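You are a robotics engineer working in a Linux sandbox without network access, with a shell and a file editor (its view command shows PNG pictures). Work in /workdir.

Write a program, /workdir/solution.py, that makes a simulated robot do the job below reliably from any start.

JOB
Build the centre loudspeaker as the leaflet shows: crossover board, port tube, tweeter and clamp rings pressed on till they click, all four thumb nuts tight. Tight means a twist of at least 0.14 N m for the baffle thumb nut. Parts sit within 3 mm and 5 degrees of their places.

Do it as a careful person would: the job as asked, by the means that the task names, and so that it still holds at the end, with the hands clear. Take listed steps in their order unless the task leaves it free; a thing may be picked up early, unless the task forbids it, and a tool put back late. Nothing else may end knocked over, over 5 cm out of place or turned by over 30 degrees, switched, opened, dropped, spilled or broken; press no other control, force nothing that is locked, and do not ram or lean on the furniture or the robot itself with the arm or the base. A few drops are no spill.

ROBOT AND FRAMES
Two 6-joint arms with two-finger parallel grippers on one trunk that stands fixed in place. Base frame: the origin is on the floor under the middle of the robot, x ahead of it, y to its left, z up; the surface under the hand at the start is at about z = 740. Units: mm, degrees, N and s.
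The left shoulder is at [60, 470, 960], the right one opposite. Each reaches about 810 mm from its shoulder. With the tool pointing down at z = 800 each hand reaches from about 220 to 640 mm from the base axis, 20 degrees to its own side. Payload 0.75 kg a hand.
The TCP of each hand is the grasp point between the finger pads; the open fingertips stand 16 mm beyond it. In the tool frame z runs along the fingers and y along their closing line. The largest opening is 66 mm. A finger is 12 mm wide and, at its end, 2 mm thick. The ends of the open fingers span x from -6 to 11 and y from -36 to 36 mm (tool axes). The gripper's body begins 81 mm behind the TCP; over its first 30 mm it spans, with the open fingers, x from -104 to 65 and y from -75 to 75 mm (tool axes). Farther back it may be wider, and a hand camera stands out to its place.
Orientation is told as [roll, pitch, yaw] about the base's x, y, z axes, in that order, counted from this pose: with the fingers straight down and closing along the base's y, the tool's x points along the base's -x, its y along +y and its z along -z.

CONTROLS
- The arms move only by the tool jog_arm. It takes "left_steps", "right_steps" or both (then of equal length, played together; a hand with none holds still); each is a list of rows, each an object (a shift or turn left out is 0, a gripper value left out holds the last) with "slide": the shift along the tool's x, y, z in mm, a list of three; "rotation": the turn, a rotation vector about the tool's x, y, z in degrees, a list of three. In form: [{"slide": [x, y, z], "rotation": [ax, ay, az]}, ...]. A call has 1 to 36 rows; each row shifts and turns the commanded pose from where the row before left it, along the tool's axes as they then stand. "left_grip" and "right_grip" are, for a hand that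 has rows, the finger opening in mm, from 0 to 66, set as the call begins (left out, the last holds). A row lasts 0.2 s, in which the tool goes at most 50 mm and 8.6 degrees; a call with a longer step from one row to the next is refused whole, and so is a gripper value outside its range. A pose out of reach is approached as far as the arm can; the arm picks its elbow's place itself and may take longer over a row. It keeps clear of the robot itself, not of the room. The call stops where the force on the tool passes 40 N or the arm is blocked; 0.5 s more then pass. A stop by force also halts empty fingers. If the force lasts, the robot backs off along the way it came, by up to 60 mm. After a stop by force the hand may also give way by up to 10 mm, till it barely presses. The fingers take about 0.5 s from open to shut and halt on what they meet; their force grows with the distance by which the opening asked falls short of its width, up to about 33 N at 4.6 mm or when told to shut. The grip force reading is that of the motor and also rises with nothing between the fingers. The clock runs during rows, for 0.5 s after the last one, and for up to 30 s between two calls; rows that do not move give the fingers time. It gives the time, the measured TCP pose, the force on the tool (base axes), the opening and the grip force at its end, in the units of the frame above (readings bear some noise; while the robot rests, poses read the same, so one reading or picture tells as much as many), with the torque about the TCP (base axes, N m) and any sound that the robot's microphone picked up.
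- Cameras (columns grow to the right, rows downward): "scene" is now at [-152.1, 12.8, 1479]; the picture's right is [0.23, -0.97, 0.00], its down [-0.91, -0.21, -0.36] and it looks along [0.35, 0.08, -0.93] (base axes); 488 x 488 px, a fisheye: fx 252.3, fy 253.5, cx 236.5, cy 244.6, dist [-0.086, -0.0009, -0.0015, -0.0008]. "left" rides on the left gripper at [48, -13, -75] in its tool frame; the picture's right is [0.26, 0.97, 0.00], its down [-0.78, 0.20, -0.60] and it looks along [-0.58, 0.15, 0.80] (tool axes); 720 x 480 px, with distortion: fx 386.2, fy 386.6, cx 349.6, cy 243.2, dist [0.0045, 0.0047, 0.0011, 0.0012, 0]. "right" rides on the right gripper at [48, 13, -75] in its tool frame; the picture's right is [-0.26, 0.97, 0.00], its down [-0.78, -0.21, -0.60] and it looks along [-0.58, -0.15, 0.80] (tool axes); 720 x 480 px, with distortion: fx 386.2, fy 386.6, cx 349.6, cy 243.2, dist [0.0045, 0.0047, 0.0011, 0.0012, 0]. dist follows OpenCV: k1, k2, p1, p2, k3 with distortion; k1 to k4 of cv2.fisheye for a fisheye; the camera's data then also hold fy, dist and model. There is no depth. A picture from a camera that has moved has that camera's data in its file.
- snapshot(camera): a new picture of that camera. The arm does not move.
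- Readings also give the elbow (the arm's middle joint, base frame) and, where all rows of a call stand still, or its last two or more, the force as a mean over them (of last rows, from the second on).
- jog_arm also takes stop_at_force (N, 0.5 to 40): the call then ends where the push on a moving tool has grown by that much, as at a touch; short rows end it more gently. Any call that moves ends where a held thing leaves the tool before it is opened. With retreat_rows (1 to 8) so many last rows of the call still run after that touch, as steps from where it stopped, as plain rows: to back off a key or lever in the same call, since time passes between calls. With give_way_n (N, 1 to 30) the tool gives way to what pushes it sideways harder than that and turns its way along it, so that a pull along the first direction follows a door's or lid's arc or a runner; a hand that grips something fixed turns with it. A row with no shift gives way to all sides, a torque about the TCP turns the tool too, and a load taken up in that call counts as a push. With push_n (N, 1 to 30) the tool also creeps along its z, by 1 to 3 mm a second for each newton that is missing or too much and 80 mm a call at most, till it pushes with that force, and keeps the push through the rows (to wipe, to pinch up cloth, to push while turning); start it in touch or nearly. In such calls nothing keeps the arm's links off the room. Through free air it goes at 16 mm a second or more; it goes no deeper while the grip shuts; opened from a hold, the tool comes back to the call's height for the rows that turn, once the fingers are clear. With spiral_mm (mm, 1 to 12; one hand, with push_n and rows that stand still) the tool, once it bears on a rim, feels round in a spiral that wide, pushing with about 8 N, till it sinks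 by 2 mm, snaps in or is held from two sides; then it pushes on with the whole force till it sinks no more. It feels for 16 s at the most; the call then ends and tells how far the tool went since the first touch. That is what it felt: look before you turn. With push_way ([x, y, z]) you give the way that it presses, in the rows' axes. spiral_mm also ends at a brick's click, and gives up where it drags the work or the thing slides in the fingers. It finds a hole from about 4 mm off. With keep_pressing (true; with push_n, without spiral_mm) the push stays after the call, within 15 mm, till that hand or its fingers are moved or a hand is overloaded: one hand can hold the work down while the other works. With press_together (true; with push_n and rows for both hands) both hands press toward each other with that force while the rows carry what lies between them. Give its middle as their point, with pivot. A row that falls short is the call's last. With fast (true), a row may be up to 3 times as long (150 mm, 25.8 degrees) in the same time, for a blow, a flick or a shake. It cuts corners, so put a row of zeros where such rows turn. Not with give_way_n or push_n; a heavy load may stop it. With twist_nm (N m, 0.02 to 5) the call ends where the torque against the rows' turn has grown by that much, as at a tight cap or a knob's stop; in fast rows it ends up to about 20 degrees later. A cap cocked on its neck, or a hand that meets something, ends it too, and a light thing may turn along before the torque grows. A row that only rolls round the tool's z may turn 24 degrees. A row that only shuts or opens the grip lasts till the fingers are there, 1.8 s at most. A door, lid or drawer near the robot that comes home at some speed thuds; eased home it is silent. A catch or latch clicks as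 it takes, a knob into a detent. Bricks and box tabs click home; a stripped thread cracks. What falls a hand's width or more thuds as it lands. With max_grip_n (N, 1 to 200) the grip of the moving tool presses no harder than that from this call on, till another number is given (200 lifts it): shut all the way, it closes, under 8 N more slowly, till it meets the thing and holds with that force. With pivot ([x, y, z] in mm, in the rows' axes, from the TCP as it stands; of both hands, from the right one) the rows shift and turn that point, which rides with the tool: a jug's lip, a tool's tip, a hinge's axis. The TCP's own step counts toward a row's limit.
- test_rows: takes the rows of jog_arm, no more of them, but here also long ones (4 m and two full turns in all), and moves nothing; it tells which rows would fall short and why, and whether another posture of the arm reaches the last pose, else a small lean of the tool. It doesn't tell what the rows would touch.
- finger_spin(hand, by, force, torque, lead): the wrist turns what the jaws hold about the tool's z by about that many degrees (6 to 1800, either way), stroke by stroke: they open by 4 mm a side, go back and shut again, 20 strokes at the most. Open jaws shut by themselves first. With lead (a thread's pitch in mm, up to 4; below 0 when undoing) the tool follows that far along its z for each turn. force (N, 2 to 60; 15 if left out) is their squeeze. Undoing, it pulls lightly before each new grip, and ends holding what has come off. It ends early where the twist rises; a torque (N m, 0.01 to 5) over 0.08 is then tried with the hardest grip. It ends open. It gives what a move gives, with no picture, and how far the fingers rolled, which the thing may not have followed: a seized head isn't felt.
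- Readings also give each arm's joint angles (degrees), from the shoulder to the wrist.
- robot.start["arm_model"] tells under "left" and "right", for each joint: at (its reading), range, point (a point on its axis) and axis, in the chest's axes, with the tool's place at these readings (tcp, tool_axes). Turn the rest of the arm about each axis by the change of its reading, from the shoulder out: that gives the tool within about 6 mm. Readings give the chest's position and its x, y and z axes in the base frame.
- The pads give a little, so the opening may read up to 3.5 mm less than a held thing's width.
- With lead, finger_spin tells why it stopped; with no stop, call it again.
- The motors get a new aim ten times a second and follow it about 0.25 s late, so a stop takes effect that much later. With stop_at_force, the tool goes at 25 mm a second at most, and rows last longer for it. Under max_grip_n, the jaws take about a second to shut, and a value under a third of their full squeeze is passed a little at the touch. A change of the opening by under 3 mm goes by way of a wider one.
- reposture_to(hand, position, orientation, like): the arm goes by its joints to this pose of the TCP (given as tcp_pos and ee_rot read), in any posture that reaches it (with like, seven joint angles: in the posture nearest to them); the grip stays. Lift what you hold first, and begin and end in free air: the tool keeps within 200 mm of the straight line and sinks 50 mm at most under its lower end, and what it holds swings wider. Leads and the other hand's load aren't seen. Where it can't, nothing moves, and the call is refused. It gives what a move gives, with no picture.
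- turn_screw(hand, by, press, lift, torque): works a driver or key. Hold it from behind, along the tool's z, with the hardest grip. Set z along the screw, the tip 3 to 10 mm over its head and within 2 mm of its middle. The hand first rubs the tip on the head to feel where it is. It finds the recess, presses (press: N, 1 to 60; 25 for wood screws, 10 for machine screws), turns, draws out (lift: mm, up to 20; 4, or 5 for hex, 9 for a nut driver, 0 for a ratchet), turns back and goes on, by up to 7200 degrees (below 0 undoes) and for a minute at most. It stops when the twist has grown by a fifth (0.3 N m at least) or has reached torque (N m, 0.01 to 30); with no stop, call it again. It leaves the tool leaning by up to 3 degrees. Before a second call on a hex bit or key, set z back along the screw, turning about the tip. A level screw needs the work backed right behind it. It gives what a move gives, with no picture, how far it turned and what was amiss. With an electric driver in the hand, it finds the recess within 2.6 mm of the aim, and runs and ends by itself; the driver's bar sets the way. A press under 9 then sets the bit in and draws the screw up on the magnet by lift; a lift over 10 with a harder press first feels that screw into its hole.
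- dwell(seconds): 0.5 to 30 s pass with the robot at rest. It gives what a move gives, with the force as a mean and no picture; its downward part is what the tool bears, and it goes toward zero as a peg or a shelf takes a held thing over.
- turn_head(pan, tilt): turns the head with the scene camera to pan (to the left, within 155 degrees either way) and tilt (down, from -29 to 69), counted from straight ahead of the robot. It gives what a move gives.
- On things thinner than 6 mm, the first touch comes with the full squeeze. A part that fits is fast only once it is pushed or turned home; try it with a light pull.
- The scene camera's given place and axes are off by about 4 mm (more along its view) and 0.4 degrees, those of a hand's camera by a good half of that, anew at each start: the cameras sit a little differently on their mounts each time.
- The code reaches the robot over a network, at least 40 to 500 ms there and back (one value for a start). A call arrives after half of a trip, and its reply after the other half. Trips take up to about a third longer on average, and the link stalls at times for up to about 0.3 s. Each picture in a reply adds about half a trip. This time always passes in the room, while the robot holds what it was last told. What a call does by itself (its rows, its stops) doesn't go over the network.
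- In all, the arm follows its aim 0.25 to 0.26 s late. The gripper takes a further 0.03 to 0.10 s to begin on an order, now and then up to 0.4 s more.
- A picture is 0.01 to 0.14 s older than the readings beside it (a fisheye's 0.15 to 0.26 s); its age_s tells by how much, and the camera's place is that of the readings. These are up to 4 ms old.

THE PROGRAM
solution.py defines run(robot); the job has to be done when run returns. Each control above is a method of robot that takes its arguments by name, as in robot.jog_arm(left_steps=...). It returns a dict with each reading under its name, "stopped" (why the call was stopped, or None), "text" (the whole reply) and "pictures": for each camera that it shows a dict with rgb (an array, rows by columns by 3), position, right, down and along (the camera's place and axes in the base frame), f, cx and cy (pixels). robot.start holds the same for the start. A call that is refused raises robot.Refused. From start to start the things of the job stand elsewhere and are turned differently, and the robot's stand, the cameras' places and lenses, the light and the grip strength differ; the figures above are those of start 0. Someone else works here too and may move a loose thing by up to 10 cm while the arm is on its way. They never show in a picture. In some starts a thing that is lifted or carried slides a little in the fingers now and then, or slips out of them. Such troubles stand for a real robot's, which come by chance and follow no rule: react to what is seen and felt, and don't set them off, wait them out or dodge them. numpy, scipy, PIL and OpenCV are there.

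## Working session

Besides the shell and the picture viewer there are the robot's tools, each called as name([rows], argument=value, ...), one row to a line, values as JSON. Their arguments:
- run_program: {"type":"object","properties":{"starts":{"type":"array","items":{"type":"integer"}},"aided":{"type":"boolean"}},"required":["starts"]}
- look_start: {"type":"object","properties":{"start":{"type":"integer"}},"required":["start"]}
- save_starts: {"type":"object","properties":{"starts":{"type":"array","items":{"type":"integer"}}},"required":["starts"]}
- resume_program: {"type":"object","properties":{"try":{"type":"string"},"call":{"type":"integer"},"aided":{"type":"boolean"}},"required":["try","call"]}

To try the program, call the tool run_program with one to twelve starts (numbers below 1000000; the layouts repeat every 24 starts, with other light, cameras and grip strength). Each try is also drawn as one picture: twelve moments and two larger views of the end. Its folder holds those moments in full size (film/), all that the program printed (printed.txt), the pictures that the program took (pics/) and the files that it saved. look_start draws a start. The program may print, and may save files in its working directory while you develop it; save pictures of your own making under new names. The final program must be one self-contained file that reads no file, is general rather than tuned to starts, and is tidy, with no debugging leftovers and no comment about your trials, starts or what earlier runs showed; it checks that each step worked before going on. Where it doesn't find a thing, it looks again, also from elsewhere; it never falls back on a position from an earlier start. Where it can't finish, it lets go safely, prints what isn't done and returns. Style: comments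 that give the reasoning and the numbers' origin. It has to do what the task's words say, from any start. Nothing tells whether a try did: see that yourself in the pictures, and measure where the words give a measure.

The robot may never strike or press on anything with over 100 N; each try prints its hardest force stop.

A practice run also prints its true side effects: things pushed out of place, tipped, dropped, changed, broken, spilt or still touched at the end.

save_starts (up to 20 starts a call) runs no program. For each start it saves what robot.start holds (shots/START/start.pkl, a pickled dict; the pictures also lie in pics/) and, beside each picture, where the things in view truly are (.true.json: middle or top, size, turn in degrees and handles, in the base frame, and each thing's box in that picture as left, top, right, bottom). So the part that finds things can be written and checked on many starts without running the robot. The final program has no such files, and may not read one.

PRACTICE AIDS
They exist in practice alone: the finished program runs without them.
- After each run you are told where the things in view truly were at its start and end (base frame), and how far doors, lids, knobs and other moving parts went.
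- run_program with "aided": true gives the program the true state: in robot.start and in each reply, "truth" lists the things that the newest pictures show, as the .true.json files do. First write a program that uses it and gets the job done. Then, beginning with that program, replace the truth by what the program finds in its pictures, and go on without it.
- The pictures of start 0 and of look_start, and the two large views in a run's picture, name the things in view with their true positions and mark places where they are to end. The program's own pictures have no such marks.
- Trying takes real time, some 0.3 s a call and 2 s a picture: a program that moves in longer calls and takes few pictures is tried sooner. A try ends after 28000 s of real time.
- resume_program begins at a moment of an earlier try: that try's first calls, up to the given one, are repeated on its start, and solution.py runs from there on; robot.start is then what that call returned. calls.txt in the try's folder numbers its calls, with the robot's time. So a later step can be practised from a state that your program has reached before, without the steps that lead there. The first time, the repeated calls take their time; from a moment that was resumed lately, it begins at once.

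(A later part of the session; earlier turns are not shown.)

```bash
cd /workdir && cat src/d_view.py src/e_gripper.py src/f_parts.py
```

```text
# ----------------------------------------------------------------------------
# Pictures, and fitting a shape's edges to them.
# ----------------------------------------------------------------------------

# An edge is taken to be found to within a third of a pixel, but neighbouring
# samples share their errors; this larger spread keeps fits from being too sure.
EDGE_PX = 1.0
# Steps to try, in standard deviations; the first is no step at all.
SCATTER = np.vstack([np.zeros(6), np.random.default_rng(0).normal(0, 1.2, (1500, 6))])


class Fit:
    """A fitted pose, with what the picture says about it."""

    def __init__(self, pose, sureness=np.zeros((6, 6)), share=0.0, count=0):
        self.pose = pose
        self.sureness = sureness  # information on moved(pose, step)
        self.share = share  # of the edge samples in view, the part that matched
        self.count = count

    def good(self, share=0.5, count=30):
        return self.share >= share and self.count >= count


class View:
    """One picture, with the pose that its camera is believed to have had."""

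    def __init__(self, picture, camera=None):
        self.rgb = np.ascontiguousarray(picture["rgb"])
        self.size = np.array(self.rgb.shape[1::-1])
        self.focal = np.array([picture["f"], picture.get("fy", picture["f"])])
        self.centre = np.array([picture["cx"], picture["cy"]])
        self.lens = np.asarray(picture.get("dist", np.zeros(5)), float)
        self.fisheye = picture.get("model") == "fisheye"
        self.given = shift(*picture["position"])
        self.given[:3, :3] = Rotation.from_matrix(np.column_stack(
            [picture[axis] for axis in ("right", "down", "along")])).as_matrix()
        self.camera = self.given if camera is None else camera
        self.smooth = cv2.GaussianBlur(self.rgb.astype(np.float32), (0, 0), 0.7)
        self.free = np.ones(self.rgb.shape[:2], bool)  # not behind the fingers
        self.slopes = {}

    def pixels(self, local):
        """Pixels of points given in the camera's frame."""
        flat = local[..., :2] / np.maximum(local[..., 2:], 1.0)
        square = (flat ** 2).sum(-1, keepdims=True)
        if self.fisheye:
            radius = np.sqrt(square) + 1e-9
            angle = np.arctan(radius)
            flat = flat / radius * angle * np.polyval(
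                np.r_[self.lens[3::-1], 1.0], angle ** 2)
        else:
            skew = self.lens[3:1:-1]
            square = np.minimum(square, 9.0)
            flat = (flat * (1 + square * (self.lens[0] + self.lens[1] * square)
                            + 2 * np.clip(flat @ skew, -0.1, 0.1)[..., None])
                    + square * skew)
        return flat * self.focal + self.centre

    def project(self, points):
        return self.pixels(apply(inv(self.camera), points))

    def on_level(self, pixels, z):
        """Where the rays through pixels of a hand camera meet a level plane."""
        matrix = np.diag(np.r_[self.focal, 1.0])
        matrix[:2, 2] = self.centre
        flat = cv2.undistortPoints(np.reshape(pixels, (-1, 1, 2)).astype(float),
                                   matrix, self.lens)[:, 0]
        rays = np.c_[flat, np.ones(len(flat))] @ self.camera[:3, :3].T
        eye = self.camera[:3, 3]
        return eye + rays * (z - eye[2]) / np.minimum(rays[:, 2:], -1e-3)

    def sees(self, pixels, border=3):
        """Which pixels are in the picture and clear of the fingers."""
        inside = ((pixels > border) & (pixels < self.size - 1 - border)).all(-1)
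        index = np.clip(pixels + 0.5, 0, self.size - 1).astype(int)
        return inside & self.free[index[..., 1], index[..., 0]]

    def visible(self, shape, pose, cover=()):
        """Edge samples of a shape that no (shape, pose) of cover hides."""
        eye = self.camera[:3, 3]
        rows = shape.edges(apply(inv(pose), eye))
        for other, place in cover:
            rows = rows[~other.hides(apply(inv(place) @ pose, rows[:, :3]),
                                     apply(inv(place), eye), 1.5)]
        return rows

    def outline(self, rows, pose):
        """Pixels of edge samples, and their outward normals in the picture."""
        here = self.project(apply(pose, rows[:, :3]))
        along, out = (self.project(apply(pose, rows[:, :3] + 0.1 * way)) - here
                      for way in (rows[:, 3:6], rows[:, 6:9]))
        normal = unit(along[:, ::-1] * (1, -1))
        return here, normal * np.where((normal * out).sum(1) < 0, -1, 1)[:, None]

    def rank(self, shape, pose, steps, about=None, blur=2.0, cover=()):
        """How well a shape's edges lie on the picture's, after each step."""
        if blur not in self.slopes:
            soft = cv2.GaussianBlur(self.smooth, (0, 0), blur)
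            scale = blur / 8 / (soft.mean(2, keepdims=True) + 25)
            self.slopes[blur] = np.stack(
                [cv2.Sobel(soft, -1, *way) * scale for way in ((1, 0), (0, 1))],
                2).reshape(-1, 2, 3)
        rows = self.visible(shape, pose, cover)
        rows = rows[::len(rows) // 250 + 1]
        if not len(rows):
            return np.zeros(len(steps))
        normal = self.outline(rows, pose)[1].astype(np.float32)
        about = pose[:3, 3] if about is None else about
        arms = apply(pose, rows[:, :3]) - about
        scores = []
        for some in np.array_split(steps, len(steps) // 500 + 1):
            turns = Rotation.from_rotvec(some[:, 3:], degrees=True).as_matrix()
            pixels = self.project(arms @ turns.transpose(0, 2, 1)
                                  + about + some[:, None, :3])
            seen = self.sees(pixels)
            index = np.clip(pixels + 0.5, 0, self.size - 1).astype(int)
            slope = np.einsum("knac,na->knc", self.slopes[blur][
                index[..., 1] * self.size[0] + index[..., 0]], normal)
            strength = np.clip(response(slope, rows[:, 9:12]) / 0.08, -0.3, 1)
            # A few samples that happen to lie on edges are no evidence.
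            scores.append((strength * seen).sum(1)
                          / (seen.sum(1) + 0.15 * len(rows)))
        return np.concatenate(scores)

    def search(self, shape, pose, steps, about=None, blur=2.0, cover=()):
        """The pose after the step that ranks best, and its score."""
        about = pose[:3, 3] if about is None else about
        scores = self.rank(shape, pose, steps, about, blur, cover)
        return motion(steps[scores.argmax()], about) @ pose, scores.max()

    def scan(self, shape, z, xs, ys, yaws):
        """The best fit of a large, level thing anywhere in a region."""
        middle = np.mean(xs), np.mean(ys)
        steps = grid(span(*xs, 10) - middle[0], span(*ys, 10) - middle[1], *[[0]] * 4)
        pose, _ = max((self.search(shape, flat_pose(*middle, z, yaw), steps, blur=1.3)
                       for yaw in span(*yaws, 5)), key=lambda found: found[1])
        return self.fit(shape, pose, (10, 10, 0.1, 0.01, 0.01, 4), reaches=(3, 2, 2))

    def locate(self, shape, pose, spread, cover=(), tries=3):
        """Fit a shape that may be too far off for its edges to be matched.

        Poses drawn from its spread are ranked on a blurred picture, then
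        ever closer round the best ones on a sharper picture.
        """
        doubt = covariance(spread)
        steps = SCATTER @ np.linalg.cholesky(doubt).T
        points = apply(pose, self.visible(shape, pose, cover)[:, :3])
        points = points[self.sees(self.project(points))]
        if len(points) < 8:
            return Fit(pose)
        astray = np.mean([norm(self.project(apply(motion(step, pose[:3, 3]), points))
                               - self.project(points)) for step in steps[:30]])
        blur = 4.0 if astray > 15 else 2.0
        scores = self.rank(shape, pose, steps, blur=blur, cover=cover)
        fits = []
        for step in steps[np.argsort(-scores)[:tries]]:
            guess = moved(pose, step)
            for pixels, blur in ((6, 2.0), (2, 1.3)):
                if astray > 1.5 * pixels:
                    guess, _ = self.search(shape, guess, steps[:400] * pixels / astray,
                                           blur=blur, cover=cover)
            fits.append(self.fit(shape, guess, doubt, cover, pose, (5, 3, 3, 2, 2)))
        return max(fits, key=lambda fit: fit.share * fit.count ** 0.3)

    def match(self, pixels, normal, colour, reach):
        """Offsets along the normals to the likeliest edges, and their worth."""
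        steps = np.arange(-reach - 2, reach + 3)
        profile = 0
        for aside in (-1, 0, 1):
            where = (pixels + aside * normal[:, ::-1] * (1, -1))[:, None] \
                + steps[:, None] * normal[:, None]
            profile = profile + cv2.remap(
                self.smooth, where.astype(np.float32), None, cv2.INTER_LINEAR,
                borderMode=cv2.BORDER_REPLICATE) / 3
        slope = response((profile[:, 2:] - profile[:, :-2]) / 2, colour[:, None])
        before, here, after = slope[:, :-2], slope[:, 1:-1], slope[:, 2:]
        # The grain of the wood stays under a contrast of about 1 % a pixel.
        contrast = here / (profile[:, 2:-2].mean(2) + 25)
        offsets = steps[2:-2] + 0.5 * (before - after) / np.minimum(
            before - 2 * here + after, -1e-6)
        worth = np.clip((contrast - 0.008) / 0.03, 0, 1)
        worth *= (here >= before) & (here > after) & self.sees(
            pixels[:, None] + steps[2:-2, None] * normal[:, None])
        liking = (worth * np.clip(contrast, 0, 0.15) ** 0.5
                  / (1 + (1.5 * steps[2:-2] / reach) ** 2))
        best = np.arange(len(pixels)), liking.argmax(1)
        return np.where(worth[best] > 0, offsets[best], 0), worth[best]

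    def fit(self, shape, pose, spread, cover=(), prior=None,
            reaches=(8, 5, 3, 2, 2)):
        """Move a shape until its edges lie on those in the picture.

        spread tells how far the pose may be from prior: six standard
        deviations or a covariance, of a step as moved() takes it.
        """
        prior = pose if prior is None else prior
        pull = np.linalg.inv(covariance(spread))
        result = Fit(pose)
        for reach in reaches:
            rows = self.visible(shape, pose, cover)
            pixels, normal = self.outline(rows, pose)
            seen = self.sees(pixels)
            if seen.sum() < 8:
                return Fit(pose)
            rows, pixels, normal = rows[seen], pixels[seen], normal[seen]
            offsets, worth = self.match(pixels, normal, rows[:, 9:12], reach)
            points = apply(pose, rows[:, :3])
            by_shift = np.stack(
                [((self.project(points + 0.1 * axis) - pixels) * normal).sum(1)
                 for axis in np.eye(3)], 1) / 0.1
            slopes = np.c_[by_shift,
                           np.radians(np.cross(points - pose[:3, 3], by_shift))]
            back, step = difference(prior, pose), np.zeros(6)
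            for width in np.array([0.8, 0.5, 0.35, 0.3, 0.3]) * reach:
                left = offsets - slopes @ step
                weight = worth / (1 + (left / width) ** 2) ** 1.5 / EDGE_PX ** 2
                sureness = slopes.T @ (slopes * weight[:, None])
                step = np.linalg.solve(
                    sureness + pull, slopes.T @ (weight * offsets) + pull @ back)
            pose = moved(pose, step)
            hit = (worth > 0.15) & (np.abs(offsets - slopes @ step) < 1.2)
            result = Fit(pose, sureness, float(hit.mean()), int(hit.sum()))
        return result


def response(slope, colour):
    """Strength of colour slopes in the sense that their edges should have."""
    return np.where(colour.any(-1), (slope * colour).sum(-1),
                    np.sqrt((slope ** 2).mean(-1)))


def covariance(spread):
    spread = np.asarray(spread, float)
    return np.diag(spread ** 2) if spread.ndim == 1 else spread


# ----------------------------------------------------------------------------
# The gripper, in the tool's frame. A finger's y counts from its pad; the
# figures are triangulated from its outline in the hand cameras.
# ----------------------------------------------------------------------------

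OPEN = 66.0
TIP = np.array([3.8, 0.0, 15.7])  # the middle of the fingers' 10 mm wide ends
# The four long edges of a finger's blade, each from its tip to its root:
# inside far from the camera, inside near it, outside near and outside far.
BLADE = np.array([[(-1.3, 0.0, 15.7), (-23.1, 6.0, -45.0)],
                  [(8.9, 0.0, 15.7), (19.5, 6.0, -45.0)],
                  [(8.6, 2.1, 15.7), (20.7, 28.7, -45.0)],
                  [(-1.3, 2.1, 15.7), (-23.1, 28.7, -45.0)]])
KNUCKLE = np.array([(16.6 + 11.4 * np.cos(angle), y, 11.4 * np.sin(angle) - 50.9)
                    for angle in np.radians(range(-60, 150, 10)) for y in (6.5, 25.2)]
                   + [(x, y, -68.0) for x in (-20.0, 22.0) for y in (6.5, 25.2)])


def on_fingers(points, gap):
    """Points of one finger, placed on each of the two."""
    return [(points + EY * gap / 2) * (1, sign, 1) for sign in (-1, 1)]


def finger_shape(gap):
    """The edges that outline the open fingers, as a hand camera sees them."""
    shape = Shape(1.0)
    for sign, blade in zip((-1, 1), on_fingers(BLADE, gap)):
        for edge, outward in ((0, -sign * EY), (2, EX + sign * EY)):
            shape.line(blade[edge, 0], blade[edge].mean(0), outward, DARK)
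        shape.line(blade[0, 0], blade[1, 0], -sign * EY, DARK, 0.4)
    return shape


def clear_of_fingers(view, mount, gap):
    """The pixels that the fingers leave free, less a margin for blur."""
    hidden = np.zeros(view.free.shape, np.uint8)
    for solid in on_fingers(BLADE.reshape(-1, 3), gap) + on_fingers(KNUCKLE, gap):
        corners = view.pixels(apply(inv(mount), solid)).round().astype(np.int32)
        cv2.fillConvexPoly(hidden, cv2.convexHull(corners), 1)
    return cv2.dilate(hidden, np.ones((9, 9), np.uint8)) == 0


@functools.lru_cache(maxsize=None)
def gripper_points(side, gap):
    """Points all over the gripper's surface, to measure its clearance by."""
    rings = BLADE[:, 0] + np.linspace(0, 1, 12)[:, None, None] ** 1.4 * (
        BLADE[:, 1] - BLADE[:, 0])
    finger = np.vstack([(rings + part * (np.roll(rings, 1, 1) - rings)).reshape(-1, 3)
                        for part in (0, 1 / 3, 2 / 3)] + [KNUCKLE[::5]])
    points = on_fingers(finger, gap)
    eye = -13 * SIDES[side]
    # The slide rail, the hand camera, the bracket opposite it, and the wrist.
    for xs, ys, zs, step in (((-25, 25), (-75, 75), (-110, -70), 13),
                             ((25, 66), (eye - 11, eye + 11), (-92, -66), 12),
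                             ((-104, -30), (-25, 25), (-150, -92), 20),
                             ((-35, 35), (-40, 40), (-230, -110), 35)):
        box = grid(*(span(*ends, step) for ends in (xs, ys, zs)))
        points.append(box[((box == box[0]) | (box == box[-1])).any(1)])
    return np.vstack(points)


# ----------------------------------------------------------------------------
# The things of the job, each with its origin in the middle of its underside.
# The sizes are measured from calibrated hand-camera pictures of the parts.
# ----------------------------------------------------------------------------

TABLE = 740.0
RIM = 74.9  # the height of the cabinet's walls
STUDS = grid((-134.2, 134.2), (-44.1, 44.1))
STUD_TOP = 96.0


def cabinet_shape():
    """The open cabinet; its x points away from the terminals."""
    shape = Shape(4.0)
    shape.rectangle((-145, 145), (-54.9, 54.9), RIM, step=8)
    shape.rectangle((-136.4, 136.4), (-46.25, 46.25), RIM, step=6)
    shape.box((-145, 145), (-55, 55), (0, 9.5))
    shape.box((-157, -145), (-18, 18), (24, 36))  # terminals
    for sign in (-1, 1):
        shape.box((-145, 145), (sign * 46.25, sign * 54.9), (0, RIM))
        shape.box((sign * 136.4, sign * 145), (-54.9, 54.9), (0, RIM))
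        for x in (-83.1, -67.0):  # rails
            shape.box((x - 3.1, x + 3.1), (sign * 42, sign * 46.25), (10, 71), DARK)
        for x in (5, 55):  # posts
            shape.circle((x, sign * 20, 14.4), 4.5, PALE)
    for x in (-58.5, -11.5, 71.5, 118.5):  # ribs
        shape.box((x - 2.2, x + 2.2), (-46.25, 46.25), (10, 13.9), DARK)
    for stud in STUDS:
        shape.cone(stud, (RIM + 6, STUD_TOP - 1.5), 2.9, ANY)
        shape.circle((*stud, STUD_TOP), 2.1, facing=1)
        signs = np.r_[np.sign(stud), 1]
        inner, outer = signs * (125.3, 35.25, RIM), signs * (136.4, 46.25, 0)
        shape.box(*zip(inner, outer))  # corner block
        shape.line(inner, (outer[0], inner[1], RIM), -signs * EY)
        shape.line(inner, (inner[0], outer[1], RIM), -signs * EX)
    return shape


def rim_shape():
    """The cabinet as the head sees it: a bright rim round shaded walls."""
    shape = Shape(8.0)
    shape.rectangle((-136, 136), (-46, 46), RIM, DARK)
    shape.rectangle((-145, 145), (-55, 55), RIM, LIGHT)
    shape.rectangle((-145, 145), (-55, 55), 0, DARK)
    shape.box((-145, 145), (-55, 55), (0, RIM - 1))
    return shape


def tray_shape(x, y):
    shape = Shape(8.0)
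    shape.rectangle((-x, x), (-y, y), 8, GREY)
    shape.box((-x, x), (-y, y), (0, 6))
    for sign in (-1, 1):
        shape.box((sign * (x - 3), sign * x), (-y, y), (0, 8))
        shape.box((-x, x), (sign * (y - 3), sign * y), (0, 8))
    return shape


def leaflet_shape():
    """The leaflet on its stand, leaning back along x from its bottom edge."""
    shape = Shape(10.0)
    corners = [(0, -210, 3), (0, 210, 3), (120, 210, 262), (120, -210, 262)]
    for n, outward in enumerate((-EZ, EY, EZ, -EY)):
        shape.line(corners[n], corners[(n + 1) % 4], outward, PALE)
    for part in np.arange(10) / 10:
        shape.box((120 * part + 13, 190), (-209, 209), (0, 262 * part + 26))
    return shape


CABINET = cabinet_shape()
```

```bash
cd /workdir && cat src/g_calibration.py src/h_world.py src/i_arm.py src/k_bench.py
```

```text
# ----------------------------------------------------------------------------
# Calibration: where the hands truly are, learnt from pictures of the cabinet.
# ----------------------------------------------------------------------------

# How far each joint, and last the camera, may sit from where it is said to:
# standard deviations of a shift and a turn. The joints' zeros account for the
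# 2 to 6 degrees that the task names, the rest for its "some millimetres".
LINK_SPREAD = np.array([[3.5, 3.5, 1.0, 0.25, 0.30, 0.90],
                        [0.3, 0.4, 0.3, 0.06, 0.25, 0.05],
                        [0.4, 0.4, 0.7, 0.05, 0.30, 0.05],
                        [0.4, 0.4, 0.5, 0.05, 0.05, 2.70],
                        [0.3, 0.3, 0.5, 0.05, 1.30, 0.05],
                        [0.4, 0.3, 0.5, 0.08, 0.05, 1.90],
                        [1.7, 1.7, 1.7, 0.17, 0.17, 0.17]])
# What this model leaves unexplained in any one picture: flex, and readings.
SIGHTING_SPREAD = np.array([0.15, 0.15, 0.15, 0.05, 0.05, 0.05])


class Calibration:
    """Least-squares estimate of both arms' errors and of landmarks' places.

    A landmark is a thing that lies level and still at a known height.
    """

    def __init__(self, mounts):
        self.mounts = mounts
        self.errors = {side: np.zeros_like(LINK_SPREAD) for side in SIDES}
        self.landmarks = []
        self.sightings = []
        self.doubt = np.diag(np.tile(LINK_SPREAD.ravel(), 2) ** 2)

    def frames(self, side, joints):
        *frames, tool = links(side, joints, self.errors[side])
        return frames + [tool @ self.mounts[side] @ motion(self.errors[side][6])]

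    def camera(self, side, joints):
        return self.frames(side, joints)[-1]

    def slopes(self, side, joints, point):
        """How the errors move something at a point that rides on the camera."""
        own = np.hstack([lever(point - frame[:3, 3]) @ both_axes(frame)
                         for frame in self.frames(side, joints)])
        return np.hstack([own * (other == side) for other in SIDES])

    def spread(self, side, joints, point):
        """Covariance of where a thing at a point will seem to be."""
        slopes = self.slopes(side, joints, point)
        return slopes @ self.doubt[:slopes.shape[1], :slopes.shape[1]] @ slopes.T

    def new_landmark(self, pose):
        self.landmarks.append(pose)
        return len(self.landmarks) - 1

    def add(self, landmark, view, fit):
        doubt = np.linalg.inv(fit.sureness + 1e-4 * np.eye(6))
        sureness = np.linalg.inv(doubt + np.diag(SIGHTING_SPREAD ** 2))
        self.sightings.append((landmark, view.side, view.joints,
                               inv(view.camera) @ fit.pose, sureness))
        for leeway in (1e6, 1e6, 400.0, 100.0, 100.0):
            self.improve(leeway)

    def improve(self, leeway):
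        """One Gauss-Newton step; sightings that miss by more count for less."""
        size = 2 * LINK_SPREAD.size
        errors = np.r_[np.ravel(list(self.errors.values())),
                       np.zeros(3 * len(self.landmarks))]
        matrix = np.diag(np.r_[np.tile(LINK_SPREAD.ravel(), 2),
                               np.full(len(errors) - size, 30.0)] ** -2)
        pull = -matrix @ errors
        for landmark, side, joints, seen, sureness in self.sightings:
            pose = self.camera(side, joints) @ seen
            miss = difference(self.landmarks[landmark], pose)
            slopes = np.zeros((6, len(errors)))
            slopes[:, :size] = self.slopes(side, joints, pose[:3, 3])
            slopes[[0, 1, 5], size + 3 * landmark + np.arange(3)] = -1
            weight = sureness / (1 + miss @ sureness @ miss / leeway)
            matrix += slopes.T @ weight @ slopes
            pull += slopes.T @ weight @ miss
        self.doubt = np.linalg.inv(matrix)
        step = self.doubt @ pull
        for side, change in zip(SIDES, step[:size].reshape(2, -1, 6)):
            self.errors[side] += change
        self.landmarks = [moved(pose, (x, y, 0, 0, 0, yaw)) for pose, (x, y, yaw)
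                          in zip(self.landmarks, step[size:].reshape(-1, 3))]


# ----------------------------------------------------------------------------
# What is known to be on the bench.
# ----------------------------------------------------------------------------


class Trouble(Exception):
    """Something went wrong that another try may put right."""


class Thing:
    def __init__(self, name, shape, pose):
        self.name = name
        self.shape = shape
        self.pose = pose

    def distance(self, points, within=40.0):
        """The least distance of the points from the thing, up to a limit."""
        local = apply(inv(self.pose), points)
        low, high = self.shape.bounds
        local = local[((local > low - within) & (local < high + within)).all(1)]
        return min(self.shape.distance(local).min(), within) if len(local) else within


class World:
    def __init__(self):
        self.things = []

    def clearance(self, points, but=(), within=40.0):
        """The least distance of the points from the table and the things."""
        return min([points[:, 2].min() - TABLE, within]
                   + [thing.distance(points, within) for thing in self.things
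                      if thing not in but])

    def cover(self, *but):
        """The things that may hide another one, as View takes them."""
        return [(thing.shape, thing.pose) for thing in self.things if thing not in but]


# ----------------------------------------------------------------------------
# One arm. Poses here are the true ones of the fingers, not the readings.
# ----------------------------------------------------------------------------

# The joints' ranges, less a margin. The elbow and the wrist stay bent: near a
# straight one, friction alone reads as a force that stops the arm.
JOINT_RANGE = np.array([(-120, 120), (-60, 66), (34, 158), (-120, 120),
                        (14, 123), (-172, 172)]).T
REACH = 580.0  # of the wrist from the shoulder; the elbow is then at 45 degrees
CRUISE = TABLE + STUD_TOP + 40  # the height at which all on the bench is cleared
ROW = np.array([45.0, 8.0])  # a row's shift and turn, just inside the limits


def dead_band(joints):
    """How far the command runs ahead of each joint, turning down and up.

    The figures come from stepping each joint to and fro. The shoulder's
    friction and sag grow with the moment of the arm's weight.
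    """
    out = norm(links("left", joints)[4][:2, 3] - shoulder("left")[:2]) / REACH
    return (np.array([-0.12, -0.5 - 1.5 * out ** 3, -0.4, -0.25, -0.25, -0.1]),
            np.array([0.12, 1.2 - 0.45 * out ** 2, 0.25, 0.15, 0.25, 0.1]))


class Arm:
    def __init__(self, robot, side, calibration, world):
        self.robot = robot
        self.side = side
        self.calibration = calibration
        self.world = world
        self.mount = calibration.mounts[side]  # the camera, seen from the fingers
        self.load = None  # the thing in the fingers
        self.hold = None  # and its pose in the tool's frame
        self.clicks = 0
        self.take(robot.start)
        self.aim = self.joints  # the joints that the motors are told to reach

    # -- Readings --

    def take(self, reply):
        self.joints = inverse(self.side, read_pose(self.side, reply))
        self.gap = reply[self.side + "_finger_gap"]
        self.force = np.array(reply.get(self.side + "_mean force",
                                        reply[self.side + "_force"]))
        self.clicks += "click" in reply["text"]
        if self.load:
            self.load.pose = self.pose() @ self.hold
        return reply

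    def pose(self, joints=None):
        joints = self.joints if joints is None else joints
        return self.calibration.camera(self.side, joints) @ inv(self.mount)

    def look(self):
        """A picture from the hand camera, with its calibrated pose."""
        view = View(self.robot.snapshot(camera=self.side)["pictures"][self.side])
        self.joints = inverse(self.side,
                              view.given @ inv(self.calibration.mounts[self.side]))
        view.side, view.joints = self.side, self.joints
        view.camera = self.calibration.camera(self.side, self.joints)
        view.free = clear_of_fingers(view, self.mount, self.gap)
        return view

    def find_fingers(self, views):
        """Learn where the camera sits from the open fingers in its pictures."""
        mount = self.calibration.mounts[self.side] @ motion(
            self.calibration.errors[self.side][6])
        shifts = []
        for view in views:
            view = copy.copy(view)
            view.camera, view.free = mount, np.ones_like(view.free)
            fit = view.locate(finger_shape(self.gap), np.eye(4),
                              (1.5, 1.5, 1.5, 0.01, 0.01, 0.01))
            if fit.good(0.7):
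                shifts.append(fit.pose[:3, 3])
        if shifts:
            self.mount = shift(*-np.median(shifts, axis=0)) @ mount

    # -- Planning --

    def solve(self, pose):
        """The joint readings at which the fingers truly have a pose."""
        asked = pose
        for _ in range(4):
            joints = inverse(self.side, asked)
            asked = pose @ inv(self.pose(joints)) @ forward(self.side, joints)
        return inverse(self.side, asked)

    def stretch(self, pose):
        return norm(pose[:3, 3] - HAND * pose[:3, 2] - shoulder(self.side))

    def reaches(self, pose, reach=REACH):
        """Whether a pose is in reach, with room for the joints' errors."""
        if self.stretch(pose) > reach:
            return False
        joints, room = inverse(self.side, pose), np.array([0, 2, 0, 10, 8, 10])
        return bool(((joints > JOINT_RANGE[0] + room)
                     & (joints < JOINT_RANGE[1] - room)).all())

    def points(self, pose, gap=None):
        """Points on the gripper at a pose, and on what it holds."""
        points = gripper_points(self.side, round(self.gap if gap is None else gap))
        if self.load and gap is None:
            points = np.vstack([points,
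                                apply(self.hold, self.load.shape.samples[:, :3])])
        return apply(pose, points)

    def raised(self, pose, by):
        """The pose higher up, and drawn in as far as the reach demands."""
        pose = shift(z=by) @ pose
        wrist = pose[:3, 3] - HAND * pose[:3, 2] - shoulder(self.side)
        excess = norm(wrist[:2]) - np.sqrt((REACH + 6) ** 2 - wrist[2] ** 2)
        return shift(*-unit(wrist[:2]) * max(excess, 0)) @ pose

    def line(self, start, goal, step=15.0):
        """Joints along a straight line between two poses."""
        change = difference(goal, start)
        count = int(max(norm(change[:3]), 3 * norm(change[3:])) / step) + 1
        return [self.solve(moved(start, change * (n + 1) / count))
                for n in range(count)]

    def sweep(self, start, goal):
        """Joints that turn evenly from start to goal, a row apart."""
        count = int(np.abs(goal - start).max() / ROW[1]) + 1
        while True:
            path = np.linspace(start, goal, count + 1)
            poses = [forward(self.side, joints) for joints in path]
            most = max((norm(difference(*pair).reshape(2, 3)) / ROW).max()
                       for pair in zip(poses, poses[1:]))
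            if most < 0.95:
                return list(path[1:])
            count = int(count * most / 0.95) + 1

    def route(self, goal):
        """A way to a pose that keeps clear of all that is on the bench."""
        def clearance(path):
            return min(self.world.clearance(self.points(self.pose(joints)),
                                            (self.load,)) for joints in path)

        start, end = self.pose(), self.solve(goal)
        direct = self.sweep(self.joints, end)
        if clearance(np.linspace(self.joints, end, 2 * len(direct) + 1)) > 25:
            return direct
        routes = []
        for extra, fold in ((0, 0), (40, 0), (40, 25), (90, 45)):
            up, over = (self.raised(pose, max(
                CRUISE + extra - self.points(pose)[:, 2].min(), 0))
                for pose in (start, goal))
            ends = self.solve(up), self.solve(over)
            middle = np.mean(ends, 0) + fold * np.array([0, -0.8, 1, 0, -0.2, 0])
            across = self.sweep(ends[0], middle) + self.sweep(middle, ends[1])
            routes.append((clearance(across), self.line(start, up, 35) + across
                           + self.line(over, goal, 25)))
            if routes[-1][0] > 22:
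                break
        room, path = max(routes, key=lambda route: route[0])
        if room < 8:
            raise Trouble(f"the {self.side} hand has no free way")
        return path

    # -- Moving --

    def jog(self, aims, grip=None, rest=0, **options):
        """Send the command through some joint values, then rest some rows."""
        rows, reply = [], None
        last = forward(self.side, self.aim)
        for aim in aims:
            aim = np.clip(aim, *JOINT_RANGE)
            change = difference(forward(self.side, aim), last)
            count = int((norm(change.reshape(2, 3)) / ROW).max()) + 1
            for _ in range(count):
                step = both_axes(last).T @ change / count
                rows.append({"slide": step[:3].tolist(), "rotation": step[3:].tolist()})
                last = moved(last, change / count)
            self.aim = aim
        rows += [{}] * rest
        if grip is not None:
            options[self.side + "_grip"] = float(grip)
        for first in range(0, len(rows), 36):
            options[self.side + "_steps"] = rows[first:first + 36]
            reply = self.take(self.robot.jog_arm(**options))
            if reply["stopped"]:
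                self.aim = self.joints
                break
        return reply

    def follow(self, path, share=1.0, touching=False, **options):
        """Move through joint values, leading each joint by its dead band."""
        aims, before = [], self.joints
        start, lead, way = self.joints, self.aim - self.joints, np.zeros(6)
        for joints in path:
            down, up = dead_band(joints)
            way = np.where(np.abs(joints - before) > 0.02, np.sign(joints - before), way)
            edge = np.where(way > 0, up, np.where(way < 0, down, lead))
            aims.append(joints + lead + share * (edge - lead))
            before = joints
        reply = self.jog(aims, **options)
        if not touching and not reply["stopped"]:
            # In free air a joint that has moved is at the edge of its dead
            # band. That tells where the command is, so no error builds up.
            lead = np.clip(self.aim - self.joints, down, up)
            self.aim = self.joints + np.where(np.abs(self.joints - start) > 0.8,
                                              edge, lead)
        return reply

    def travel(self, goal, **options):
        """Go to a pose in free air."""
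        for _ in range(3):
            reply = self.follow(self.route(goal), rest=1, **options)
            if not reply["stopped"]:
                return
        raise Trouble(f"the {self.side} arm was stopped: {reply['stopped']}")

    def glide(self, goal, step=8.0, **options):
        """Go to a pose near by on a straight line."""
        return self.follow(self.line(self.pose(), goal, step), **options)

    def settle(self, goal, point=TIP, within=(0.5, 1.5, 0.8, 0.6)):
        """Correct the pose until a point of the tool is where it should be.

        within gives the errors that pass: sideways, height, tilt and yaw.
        """
        target = apply(goal, point)
        for _ in range(8):
            pose = self.pose()
            miss = np.r_[target - apply(pose, point), difference(goal, pose)[3:]]
            if (np.abs([norm(miss[:2]), miss[2], norm(miss[3:5]), miss[5]])
                    < within).all():
                return True
            weights = 1 / np.array(within)[[0, 0, 1, 2, 2, 3]]
            slopes = weights[:, None] * (
                lever(pose[:3, :3] @ point) @ jacobian(self.side, self.joints))
            # The shoulder sticks most, so it rests if the others can do.
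            step = np.linalg.lstsq(slopes * (1, 0, 1, 1, 1, 1), weights * miss,
                                   rcond=None)[0]
            if norm(slopes @ step - weights * miss) > 0.7:
                step = np.linalg.solve(slopes, weights * miss)
            self.follow([self.joints + step], share=0.75)
        return False

    def park(self):
        """Go out of the other arm's way and out of the head's view."""
        self.travel(flat_pose(300, 540 * SIDES[self.side], 1040) @ DOWN)

    def facing(self, target, yaw, tilt, distance, pixel=(350, 140)):
        """The pose that shows a point at a pixel, in the gap of the fingers.

        The fingers lean away from the shoulder by tilt.
        """
        out = heading(np.subtract(target, shoulder(self.side)))
        pose = rz(out) @ ry(-tilt) @ rz(yaw) @ DOWN
        ray = unit([(pixel[0] - 350) / 386, (pixel[1] - 243) / 386, 1])
        return shift(*(target - apply(pose @ self.mount, ray * distance))) @ pose


# ----------------------------------------------------------------------------
# Getting to know the bench: the large things, the arms' errors, the parts.
# ----------------------------------------------------------------------------


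class Bench:
    def __init__(self, robot):
        self.robot = robot
        self.world = World()
        self.calibration = Calibration({
            side: inv(read_pose(side, robot.start))
            @ View(robot.start["pictures"][side]).given for side in SIDES})
        self.arms = [Arm(robot, side, self.calibration, self.world) for side in SIDES]
        self.cabinet = None
        self.trays = []
        self.busy = None  # the arm that is not parked

    def use(self, arm):
        """Make room for an arm."""
        if self.busy not in (None, arm):
            self.busy.park()
        self.busy = arm
        return arm

    def head_view(self, pan=0, tilt=48):
        self.use(None)
        self.robot.turn_head(pan=pan, tilt=tilt)
        self.robot.dwell(seconds=0.5)
        return View(self.robot.snapshot(camera="scene")["pictures"]["scene"])

    def find_large_things(self):
        for arm in self.arms:
            arm.find_fingers([View(self.robot.start["pictures"][arm.side])])
            arm.park()
        wanted = {
            "cabinet": (rim_shape(), (300, 700), (-300, 400), (-90, 85)),
            "driver tray": (tray_shape(135, 125), (350, 650), (-550, 0), (-25, 25)),
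            "panel tray": (tray_shape(150, 140), (350, 650), (150, 650), (-25, 25)),
            "leaflet": (leaflet_shape(), (550, 900), (-250, 400), (-25, 25))}
        found = {}
        for pan, tilt in ((0, 48), (15, 40), (-15, 56)):
            view = self.head_view(pan, tilt)
            for name in wanted.keys() - found.keys():
                shape, *region = wanted[name]
                fit = view.scan(shape, TABLE, *region)
                if fit.good(0.45):
                    found[name] = Thing(name, shape, fit.pose)
            if len(found) == len(wanted):
                break
        if "cabinet" not in found:
            raise Trouble("the cabinet is not to be seen")
        self.world.things = [found[name] for name in wanted if name in found]
        self.trays = [thing for thing in self.world.things if "tray" in thing.name]
        self.cabinet = found["cabinet"]
        self.cabinet.shape = CABINET

    def cabinet_vantages(self, arm):
        """Poses that show much of the cabinet, high enough for any error."""
        poses = []
        for x, yaw, tilt, distance in grid((-70, 0, 70), span(-140, 140, 35),
                                           (-10, 15, 40), (230, 300)):
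            pose = arm.facing(apply(self.cabinet.pose, (x, 0, 40)), yaw, tilt,
                              distance, (350, 180))
            eye = apply(inv(self.cabinet.pose) @ pose, arm.mount[:3, 3])
            if (arm.reaches(pose, REACH - 15) and abs(eye[1]) < 0.6 * eye[2]
                    and arm.points(pose)[:, 2].min() > CRUISE
                    and self.world.clearance(arm.points(pose), within=50) >= 50):
                poses.append(pose)
        return poses

    def calibrate(self):
        """Look at the cabinet from the poses that tell most about each arm."""
        seen_by_head = self.cabinet.pose
        landmark = None
        for arm in self.arms:
            self.use(arm)
            poses, views = self.cabinet_vantages(arm), []

            def news(pose):
                """What a picture from a pose would tell, less the way there."""
                joints = inverse(arm.side, pose)
                doubt = self.calibration.spread(arm.side, joints,
                                                self.cabinet.pose[:3, 3])
                return (np.linalg.slogdet(doubt + covariance(3 * SIGHTING_SPREAD))[1]
                        * bool(views) - np.abs(joints - arm.joints).max() / 300)

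            for _ in range(min(14, len(poses))):
                arm.travel(poses.pop(int(np.argmax([news(pose) for pose in poses]))))
                view = arm.look()
                doubt = self.calibration.spread(arm.side, arm.joints,
                                                self.cabinet.pose[:3, 3])
                # The head cannot tell the cabinet's two ends apart.
                turns, own = ((0, 180), 8) if landmark is None else ((0,), 2)
                doubt += covariance((own, own, 2, 0.5, 0.5, 1))
                fits = sorted((view.locate(CABINET, self.cabinet.pose @ rz(turn),
                                           doubt, tries=6) for turn in turns),
                              key=lambda fit: -fit.share)
                if not fits[0].good(0.62, 120) or any(
                        fit.share > fits[0].share - 0.08 for fit in fits[1:]):
                    continue
                if landmark is None:
                    if fits[0].pose[:3, 0] @ seen_by_head[:3, 0] < 0:
                        seen_by_head = seen_by_head @ rz(180)
                    landmark = self.calibration.new_landmark(seen_by_head)
                self.calibration.add(landmark, view, fits[0])
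                self.cabinet.pose = self.calibration.landmarks[landmark]
                views.append(view)
                if len(views) == 8:
                    break
            if len(views) < 4:
                raise Trouble(f"the {arm.side} hand does not make out the cabinet")
            arm.find_fingers(views)
        # What the head saw is off by as much as it was for the cabinet.
        self.head_error = shift(*(self.cabinet.pose - seen_by_head)[:3, 3])
        for thing in self.world.things:
            if thing is not self.cabinet:
                thing.pose = self.head_error @ thing.pose
```

```bash
cd /workdir && cat dev.py montage.py replay.py kinsim.py t12.py; for d in runs/009_start8 runs/009_start17; do head -22 $d/out.txt | cut -c1-150; done
```

```text
import glob,pickle,sys,time,json
_src=''.join(open(f).read() for f in sorted(glob.glob('/workdir/src/[a-y]_*.py')))
open('/workdir/tmp/all.py','w').write(_src)
exec(compile(_src,'/workdir/tmp/all.py','exec'))
np.set_printoptions(suppress=True,linewidth=200,precision=2)
from montage import montage
def loadlog(run,tag=None):
    L=pickle.load(open(f'/workdir/runs/{run}/log.pkl','rb'))
    return [(i,r) for i,r in enumerate(L) if 'tag' in r and (tag is None or r['tag'] in tag.split(','))]
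def darkmask(v):
    d=(v.smooth.max(2)<75).astype(np.uint8)
    d=cv2.morphologyEx(d,cv2.MORPH_OPEN,np.ones((7,7)))
    n,lab,st,_=cv2.connectedComponentsWithStats(d)
    m=np.isin(lab,[i for i in range(1,n) if st[i,4]>15000])
    v.free=cv2.dilate(m.astype(np.uint8),np.ones((11,11)))==0
def draw(v,items,img=None,k=1):
    img=cv2.resize(v.rgb[:,:,::-1],None,fx=k,fy=k,interpolation=cv2.INTER_CUBIC) if img is None else img
    for n,(shape,pose) in enumerate(items):
        rows=v.visible(shape,pose)
        px=v.project(apply(pose,rows[:,:3]))
        for p in px[v.sees(px)]: cv2.circle(img,tuple((((p+.5)*k-.5)*16).astype(int).tolist()),14,[(255,255,0),(255,0,255),(0,255,0),(0,0,255)][n%4],-1,cv2.LINE_AA,4)
    return img
def truecab(T):
    t=[t for t in T if 'cabinet' in t['name']][0]
    return flat_pose(*t['centre'][:2],740,t['yaw'])@shift(6,0,0)
def bundle(make,dims,views,poses,free=None,rounds=(4,3,2,2),spread=(20,20,20,10,10,10),each=None):
    """fit the dims of a shape and its pose in each view"""
    free=free or list(dims); dims=dict(dims); poses=list(poses); pri=list(poses)
    for reach in rounds:
        sh=make(**dims); alt=[make(**{**dims,k:dims[k]+0.001}) for k in free]
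        H=np.eye(len(free))*0.05;b=np.zeros(len(free));sq=[]
        for i,v in enumerate(views):
            poses[i]=v.fit(sh,poses[i],spread,reaches=(reach,reach),prior=pri[i]).pose;P=poses[i]
            eye=apply(inv(P),v.camera[:3,3])
            def allrows(s):
                h=s.hides; s.hides=lambda p,e:np.zeros(len(p),bool); r=s.edges(eye); s.hides=h; return r
            rows=allrows(sh); keep=~sh.hides(rows[:,:3],eye)
            px,n=v.outline(rows,P); keep&=v.sees(px)
            if keep.sum()<20: continue
            off,w=v.match(px[keep],n[keep],rows[keep,9:12],reach); sq+=list(off[w>.2]); w=w/(1+(off/(0.4*reach))**2)
            A=[]
            for a in alt:
                r2=allrows(a)
                A.append(((v.project(apply(P,r2[:,:3]))-px)*n).sum(1)[keep]/0.001 if len(r2)==len(rows) else np.zeros(keep.sum()))
            A=np.array(A).T
            B=np.array([((v.project(apply(moved(P,e*0.01),rows[:,:3]))-px)*n).sum(1)[keep]/0.01 for e in np.eye(6)]).T
            Bi=np.linalg.inv(B.T@(B*w[:,None])+np.diag(1/np.square(spread)));AB=A.T@(B*w[:,None])
            H+=A.T@(A*w[:,None])-AB@Bi@AB.T;b+=A.T@(w*off)-AB@Bi@(B.T@(w*off)+difference(pri[i],P)/np.square(spread))
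        d=np.linalg.solve(H,b)
        for k,x in zip(free,d): dims[k]+=float(x)
    print(' '.join('%s=%.2f(%.2f)'%(k,dims[k],s) for k,s in zip(free,np.sqrt(np.diag(np.linalg.inv(H))))),'median px %.2f'%np.median(np.abs(sq)))
    return dims,poses
def scatter(x,y,c=None,title='',w=280,h=280):
    im=np.full((h,w,3),255,np.uint8);x0,x1,y0,y1=x.min(),x.max()+1e-9,y.min(),y.max()+1e-9
    f=lambda a,b:(int(10+(a-x0)/(x1-x0)*(w-20)),int(h-16-(b-y0)/(y1-y0)*(h-36)))
    cv2.line(im,f(0,y0),f(0,y1),(200,200,200));cv2.line(im,f(x0,0),f(x1,0),(200,200,200))
    cols=np.random.RandomState(3).randint(0,220,(40,3)).tolist();cols[:2]=[(255,0,0),(0,0,255)]
    for a,b,k in zip(x,y,np.zeros(len(x)) if c is None else c): cv2.circle(im,f(a,b),1,cols[int(k)],-1)
    cv2.putText(im,title+' y %.2f..%.2f'%(y0,y1),(4,12),0,.4,(0,0,0));cv2.putText(im,'x %.2f..%.2f'%(x0,x1),(4,h-3),0,.4,(0,0,0));cv2.rectangle(im,(0,0),(w,h),0)
    return im
def getview(o):
    v=View(o['pic'],o['camera']);v.free=clear_of_fingers(v,o['mount'],o['gap']);v.side=o['side'];return v
def tpose(t): return flat_pose(*t['centre'][:2],t['foot_top_z'][0],t['yaw'])
def crop(v,p,r,items=(),size=300):
    c=v.project(np.array(p,float));h=r*386/apply(inv(v.camera),p)[2];k=size/2/h
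    A=np.array([[k,0,size/2-k*c[0]],[0,k,size/2-k*c[1]]]);img=cv2.warpAffine(v.rgb[:,:,::-1],A,(size,size),flags=cv2.INTER_CUBIC)
    for n,(shape,pose) in enumerate(items):
        px=v.project(apply(pose,v.visible(shape,pose)[:,:3]))
        for q in px[v.sees(px)]*k+A[:,2]: cv2.circle(img,tuple((q*16).astype(int).tolist()),14,[(255,255,0),(255,0,255),(0,255,0),(0,0,255)][n%4],-1,cv2.LINE_AA,4)
    return img
import sys,cv2,numpy as np
def montage(ims,cols,out,scale=1,labels=None):
    ims=[cv2.imread(i) if isinstance(i,str) else i for i in ims]
    ims=[cv2.resize(i,None,fx=scale,fy=scale,interpolation=cv2.INTER_AREA if scale<1 else cv2.INTER_CUBIC) for i in ims]
    h=max(i.shape[0] for i in ims);w=max(i.shape[1] for i in ims)
    rows=(len(ims)+cols-1)//cols
    M=np.zeros((rows*h,cols*w,3),np.uint8)
    for k,i in enumerate(ims):
        i=np.ascontiguousarray(i)
        if labels: cv2.putText(i,str(labels[k]),(4,16),0,0.55,(0,255,255),1,cv2.LINE_AA)
        M[k//cols*h:k//cols*h+i.shape[0],k%cols*w:k%cols*w+i.shape[1]]=i
    cv2.imwrite(out,M)
if __name__=='__main__':
    montage(sys.argv[4:],int(sys.argv[2]),sys.argv[1],float(sys.argv[3]),[a.split('/')[-1][:-4] for a in sys.argv[4:]])
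"""replay.py RUN [file]: run a program offline on the recorded replies"""
import sys,pickle,cv2,numpy as np
class Done(BaseException):pass
class Fake:
    fake=1
    class Refused(Exception):pass
    def __init__(s,run,stop=None):
        s.log=pickle.load(open(f'/workdir/runs/{run}/log.pkl','rb'))['log'];s.i=0;s.start=s.fat(s.log[0][2]);s.stop=stop
    def fat(s,r): return {**r,'pictures':{k:{**p,'rgb':cv2.imdecode(p['rgb'],1)} for k,p in r['pictures'].items()}}
    def __getattr__(s,n):
        def call(**kw):
            s.i+=1
            if s.i>=len(s.log) or s.log[s.i][0]!=n or s.i==s.stop: raise Done(s.i,n)
            if 'refused' in s.log[s.i][2]: raise s.Refused(s.log[s.i][2]['refused'])
            return s.fat(s.log[s.i][2])
        return call
if __name__=='__main__':
    f=sys.argv[2] if len(sys.argv)>2 else f'/workdir/runs/{sys.argv[1]}/solution.py'
    exec(compile(open(f).read(),f,'exec'))
    try: run(Fake(sys.argv[1]))
    except Done as e: print('replay ended',e)
"""dry run of solution.py on an ideal arm with stale pictures, to catch slips of the pen"""
import sys,pickle
exec(compile(open('solution.py').read(),'solution.py','exec'))
L=pickle.load(open('runs/007_start1/log.pkl','rb'))
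class R:
    fake=1;Refused=KeyError;start=L[0];P={s:read_pose(s,L[0]) for s in SIDES}
    def rep(s,**k):
        r=dict(L[0],pictures={})
        for a in SIDES: r[a+'_tcp_pos']=s.P[a][:3,3];r[a+'_ee_rot']=Rotation.from_matrix((s.P[a]@DOWN)[:3,:3]).as_euler('xyz',degrees=True)
        return r
    turn_head=dwell=rep
    def jog_arm(s,**k):
        for a in SIDES:
            for row in k.get(a+'_steps',[]):
                st=np.r_[row.get('slide',[0]*3),row.get('rotation',[0]*3)].astype(float);assert norm(st[:3])<50 and norm(st[3:])<8.6;s.P[a]=s.P[a]@motion(st)
        return s.rep()
    def snapshot(s,camera): return [r for r in L if camera in r['pictures']][1]
run(R())
from dev import *
def gather(name,starts=(0,1,3,5,6,7,8,9,10,11),maxd=330,flat=True,part=.9):
    out=[]
    for st in starts:
        V,T=pickle.load(open(f'tmp/views{st}.pkl','rb'))
        for o in V:
            v=None
            for t in T:
                if name not in t['name'] or (flat and t['tilt']):continue
                c=np.array(t['centre']);d=norm(c-o['camera'][:3,3])
                if d>maxd:continue
                v=v or getview(o)
                pts=apply(tpose(t),grid([-.5,0,.5],[-.5,0,.5],[0,1])*t['size'])
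                if v.sees(v.project(pts)).mean()<part:continue
                cab=Shape();cab.box((-157,145),(-55,55),(0,80));C=truecab(T)
                if 'cab' not in name and cab.hides(apply(inv(C),pts),apply(inv(C),v.camera[:3,3])).any():continue
                out.append((d,v,t))
    return sorted(out,key=lambda a:a[0])
if __name__=='__main__':
    ims=[]
    for name in sys.argv[1:]:
        G=gather(name);print(name,len(G))
        el=[(v.camera[2,3]-t['centre'][2])/d for d,v,t in G]
        pick=[G[0],G[1],G[int(np.argmax(el))]]+[G[i] for i in np.argsort(el)[:2]]
        ims+=[crop(v,t['centre'],max(t['size'])*.8)[::-1,::-1] for d,v,t in pick]
    montage(ims,5,'tmp/m.png')head: cannot open 'runs/009_start8/out.txt' for reading: No such file or directory
head: cannot open 'runs/009_start17/out.txt' for reading: No such file or directory
```

```bash
cd /workdir && ls -la runs/009_start8 && head -30 runs/009_start8/printed.txt | cut -c1-170; df -h . | tail -1
```

```text
total 980
drwxr-xr-x  4 agent agent   4096 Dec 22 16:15 .
drwxr-xr-x 28 agent agent   4096 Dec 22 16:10 ..
-rw-r--r--  1 agent agent   4857 Jan  1  1970 calls.txt
drwxr-xr-x  2 agent agent   4096 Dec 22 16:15 film
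-rw-r--r--  1 agent agent 907376 Jan  1  1970 film.png
drwxr-xr-x  2 agent agent   4096 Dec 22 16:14 pics
-rw-r--r--  1 agent agent   5864 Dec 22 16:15 printed.txt
-rw-r--r--  1 agent agent  60287 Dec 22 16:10 solution.py
[('cabinet', array([453.9 ,  69.61])), ('driver tray', array([ 418.76, -235.71])), ('panel tray', array([428.18, 401.56])), ('leaflet', array([694.2 ,  56.67]))]
[[  0.     1.    -0.   454.12]
 [ -1.     0.    -0.    66.04]
 [ -0.     0.     1.   740.  ]
 [  0.     0.     0.     1.  ]] [[ 0.05  0.15  0.1   0.01 -0.03  0.07]
 [ 0.1   0.1  -0.21  0.06  0.06  0.08]
 [-0.12 -0.01  0.   -0.03  0.03 -0.03]
 [ 0.07 -0.02 -0.15 -0.12 -0.09 -0.11]
 [-0.09 -0.03  0.19  0.07 -0.02  0.02]
 [-0.02  0.05  0.24  0.08 -0.02 -0.02]
 [ 0.01  0.07  0.05  0.09 -0.   -0.07]
 [ 0.18  0.06  0.17  0.03  0.01  0.  ]
 [-0.02 -0.27  0.02 -0.05  0.09 -0.02]
 [-0.1  -0.08  0.06  0.14 -0.    0.07]
 [ 0.1  -0.22  0.13 -0.12 -0.04 -0.  ]
 [-0.18  0.14  0.17 -0.02  0.08  0.01]
 [-0.11 -0.1   0.14 -0.    0.04  0.01]
 [-0.1  -0.34  0.2  -0.09  0.01 -0.03]
 [ 0.18  0.27 -0.06  0.06 -0.12  0.03]
 [ 0.18  0.13 -0.2   0.04 -0.05  0.02]]
== checkpoint cal call 38 real 93
40 tweeter 0.89 [-1.33 -2.62  0.16 -0.91 -0.21  0.23]
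42 tweeter 0.93 [-0.13 -0.09 -1.13  0.38  0.21 -0.43]
44 tweeter 0.95 [ 2.47 -2.09  1.63 -0.13 -0.45  0.02]
46 tweeter 1.0 [ 0.65 -0.45  0.23  0.23  0.32 -0.36]
48 tweeter 0.78 [ 0.06 -1.55 -2.18 -0.46 -0.16 -0.07]
50 clamp ring 1.0 [ 1.92  0.    2.43 -0.11 -0.5  -0.28]
52 clamp ring 0.87 [-1.79 -0.91  0.66 -0.25  0.31  0.52]
54 clamp ring 0.92 [-1.14 -0.05 -1.27 -0.26  0.07 -0.24]
56 clamp ring 0.94 [ 1.2  -0.51 -1.18  0.18 -0.04 -0.12]
/dev/vda        252G  3.7G   78G   5% /
```

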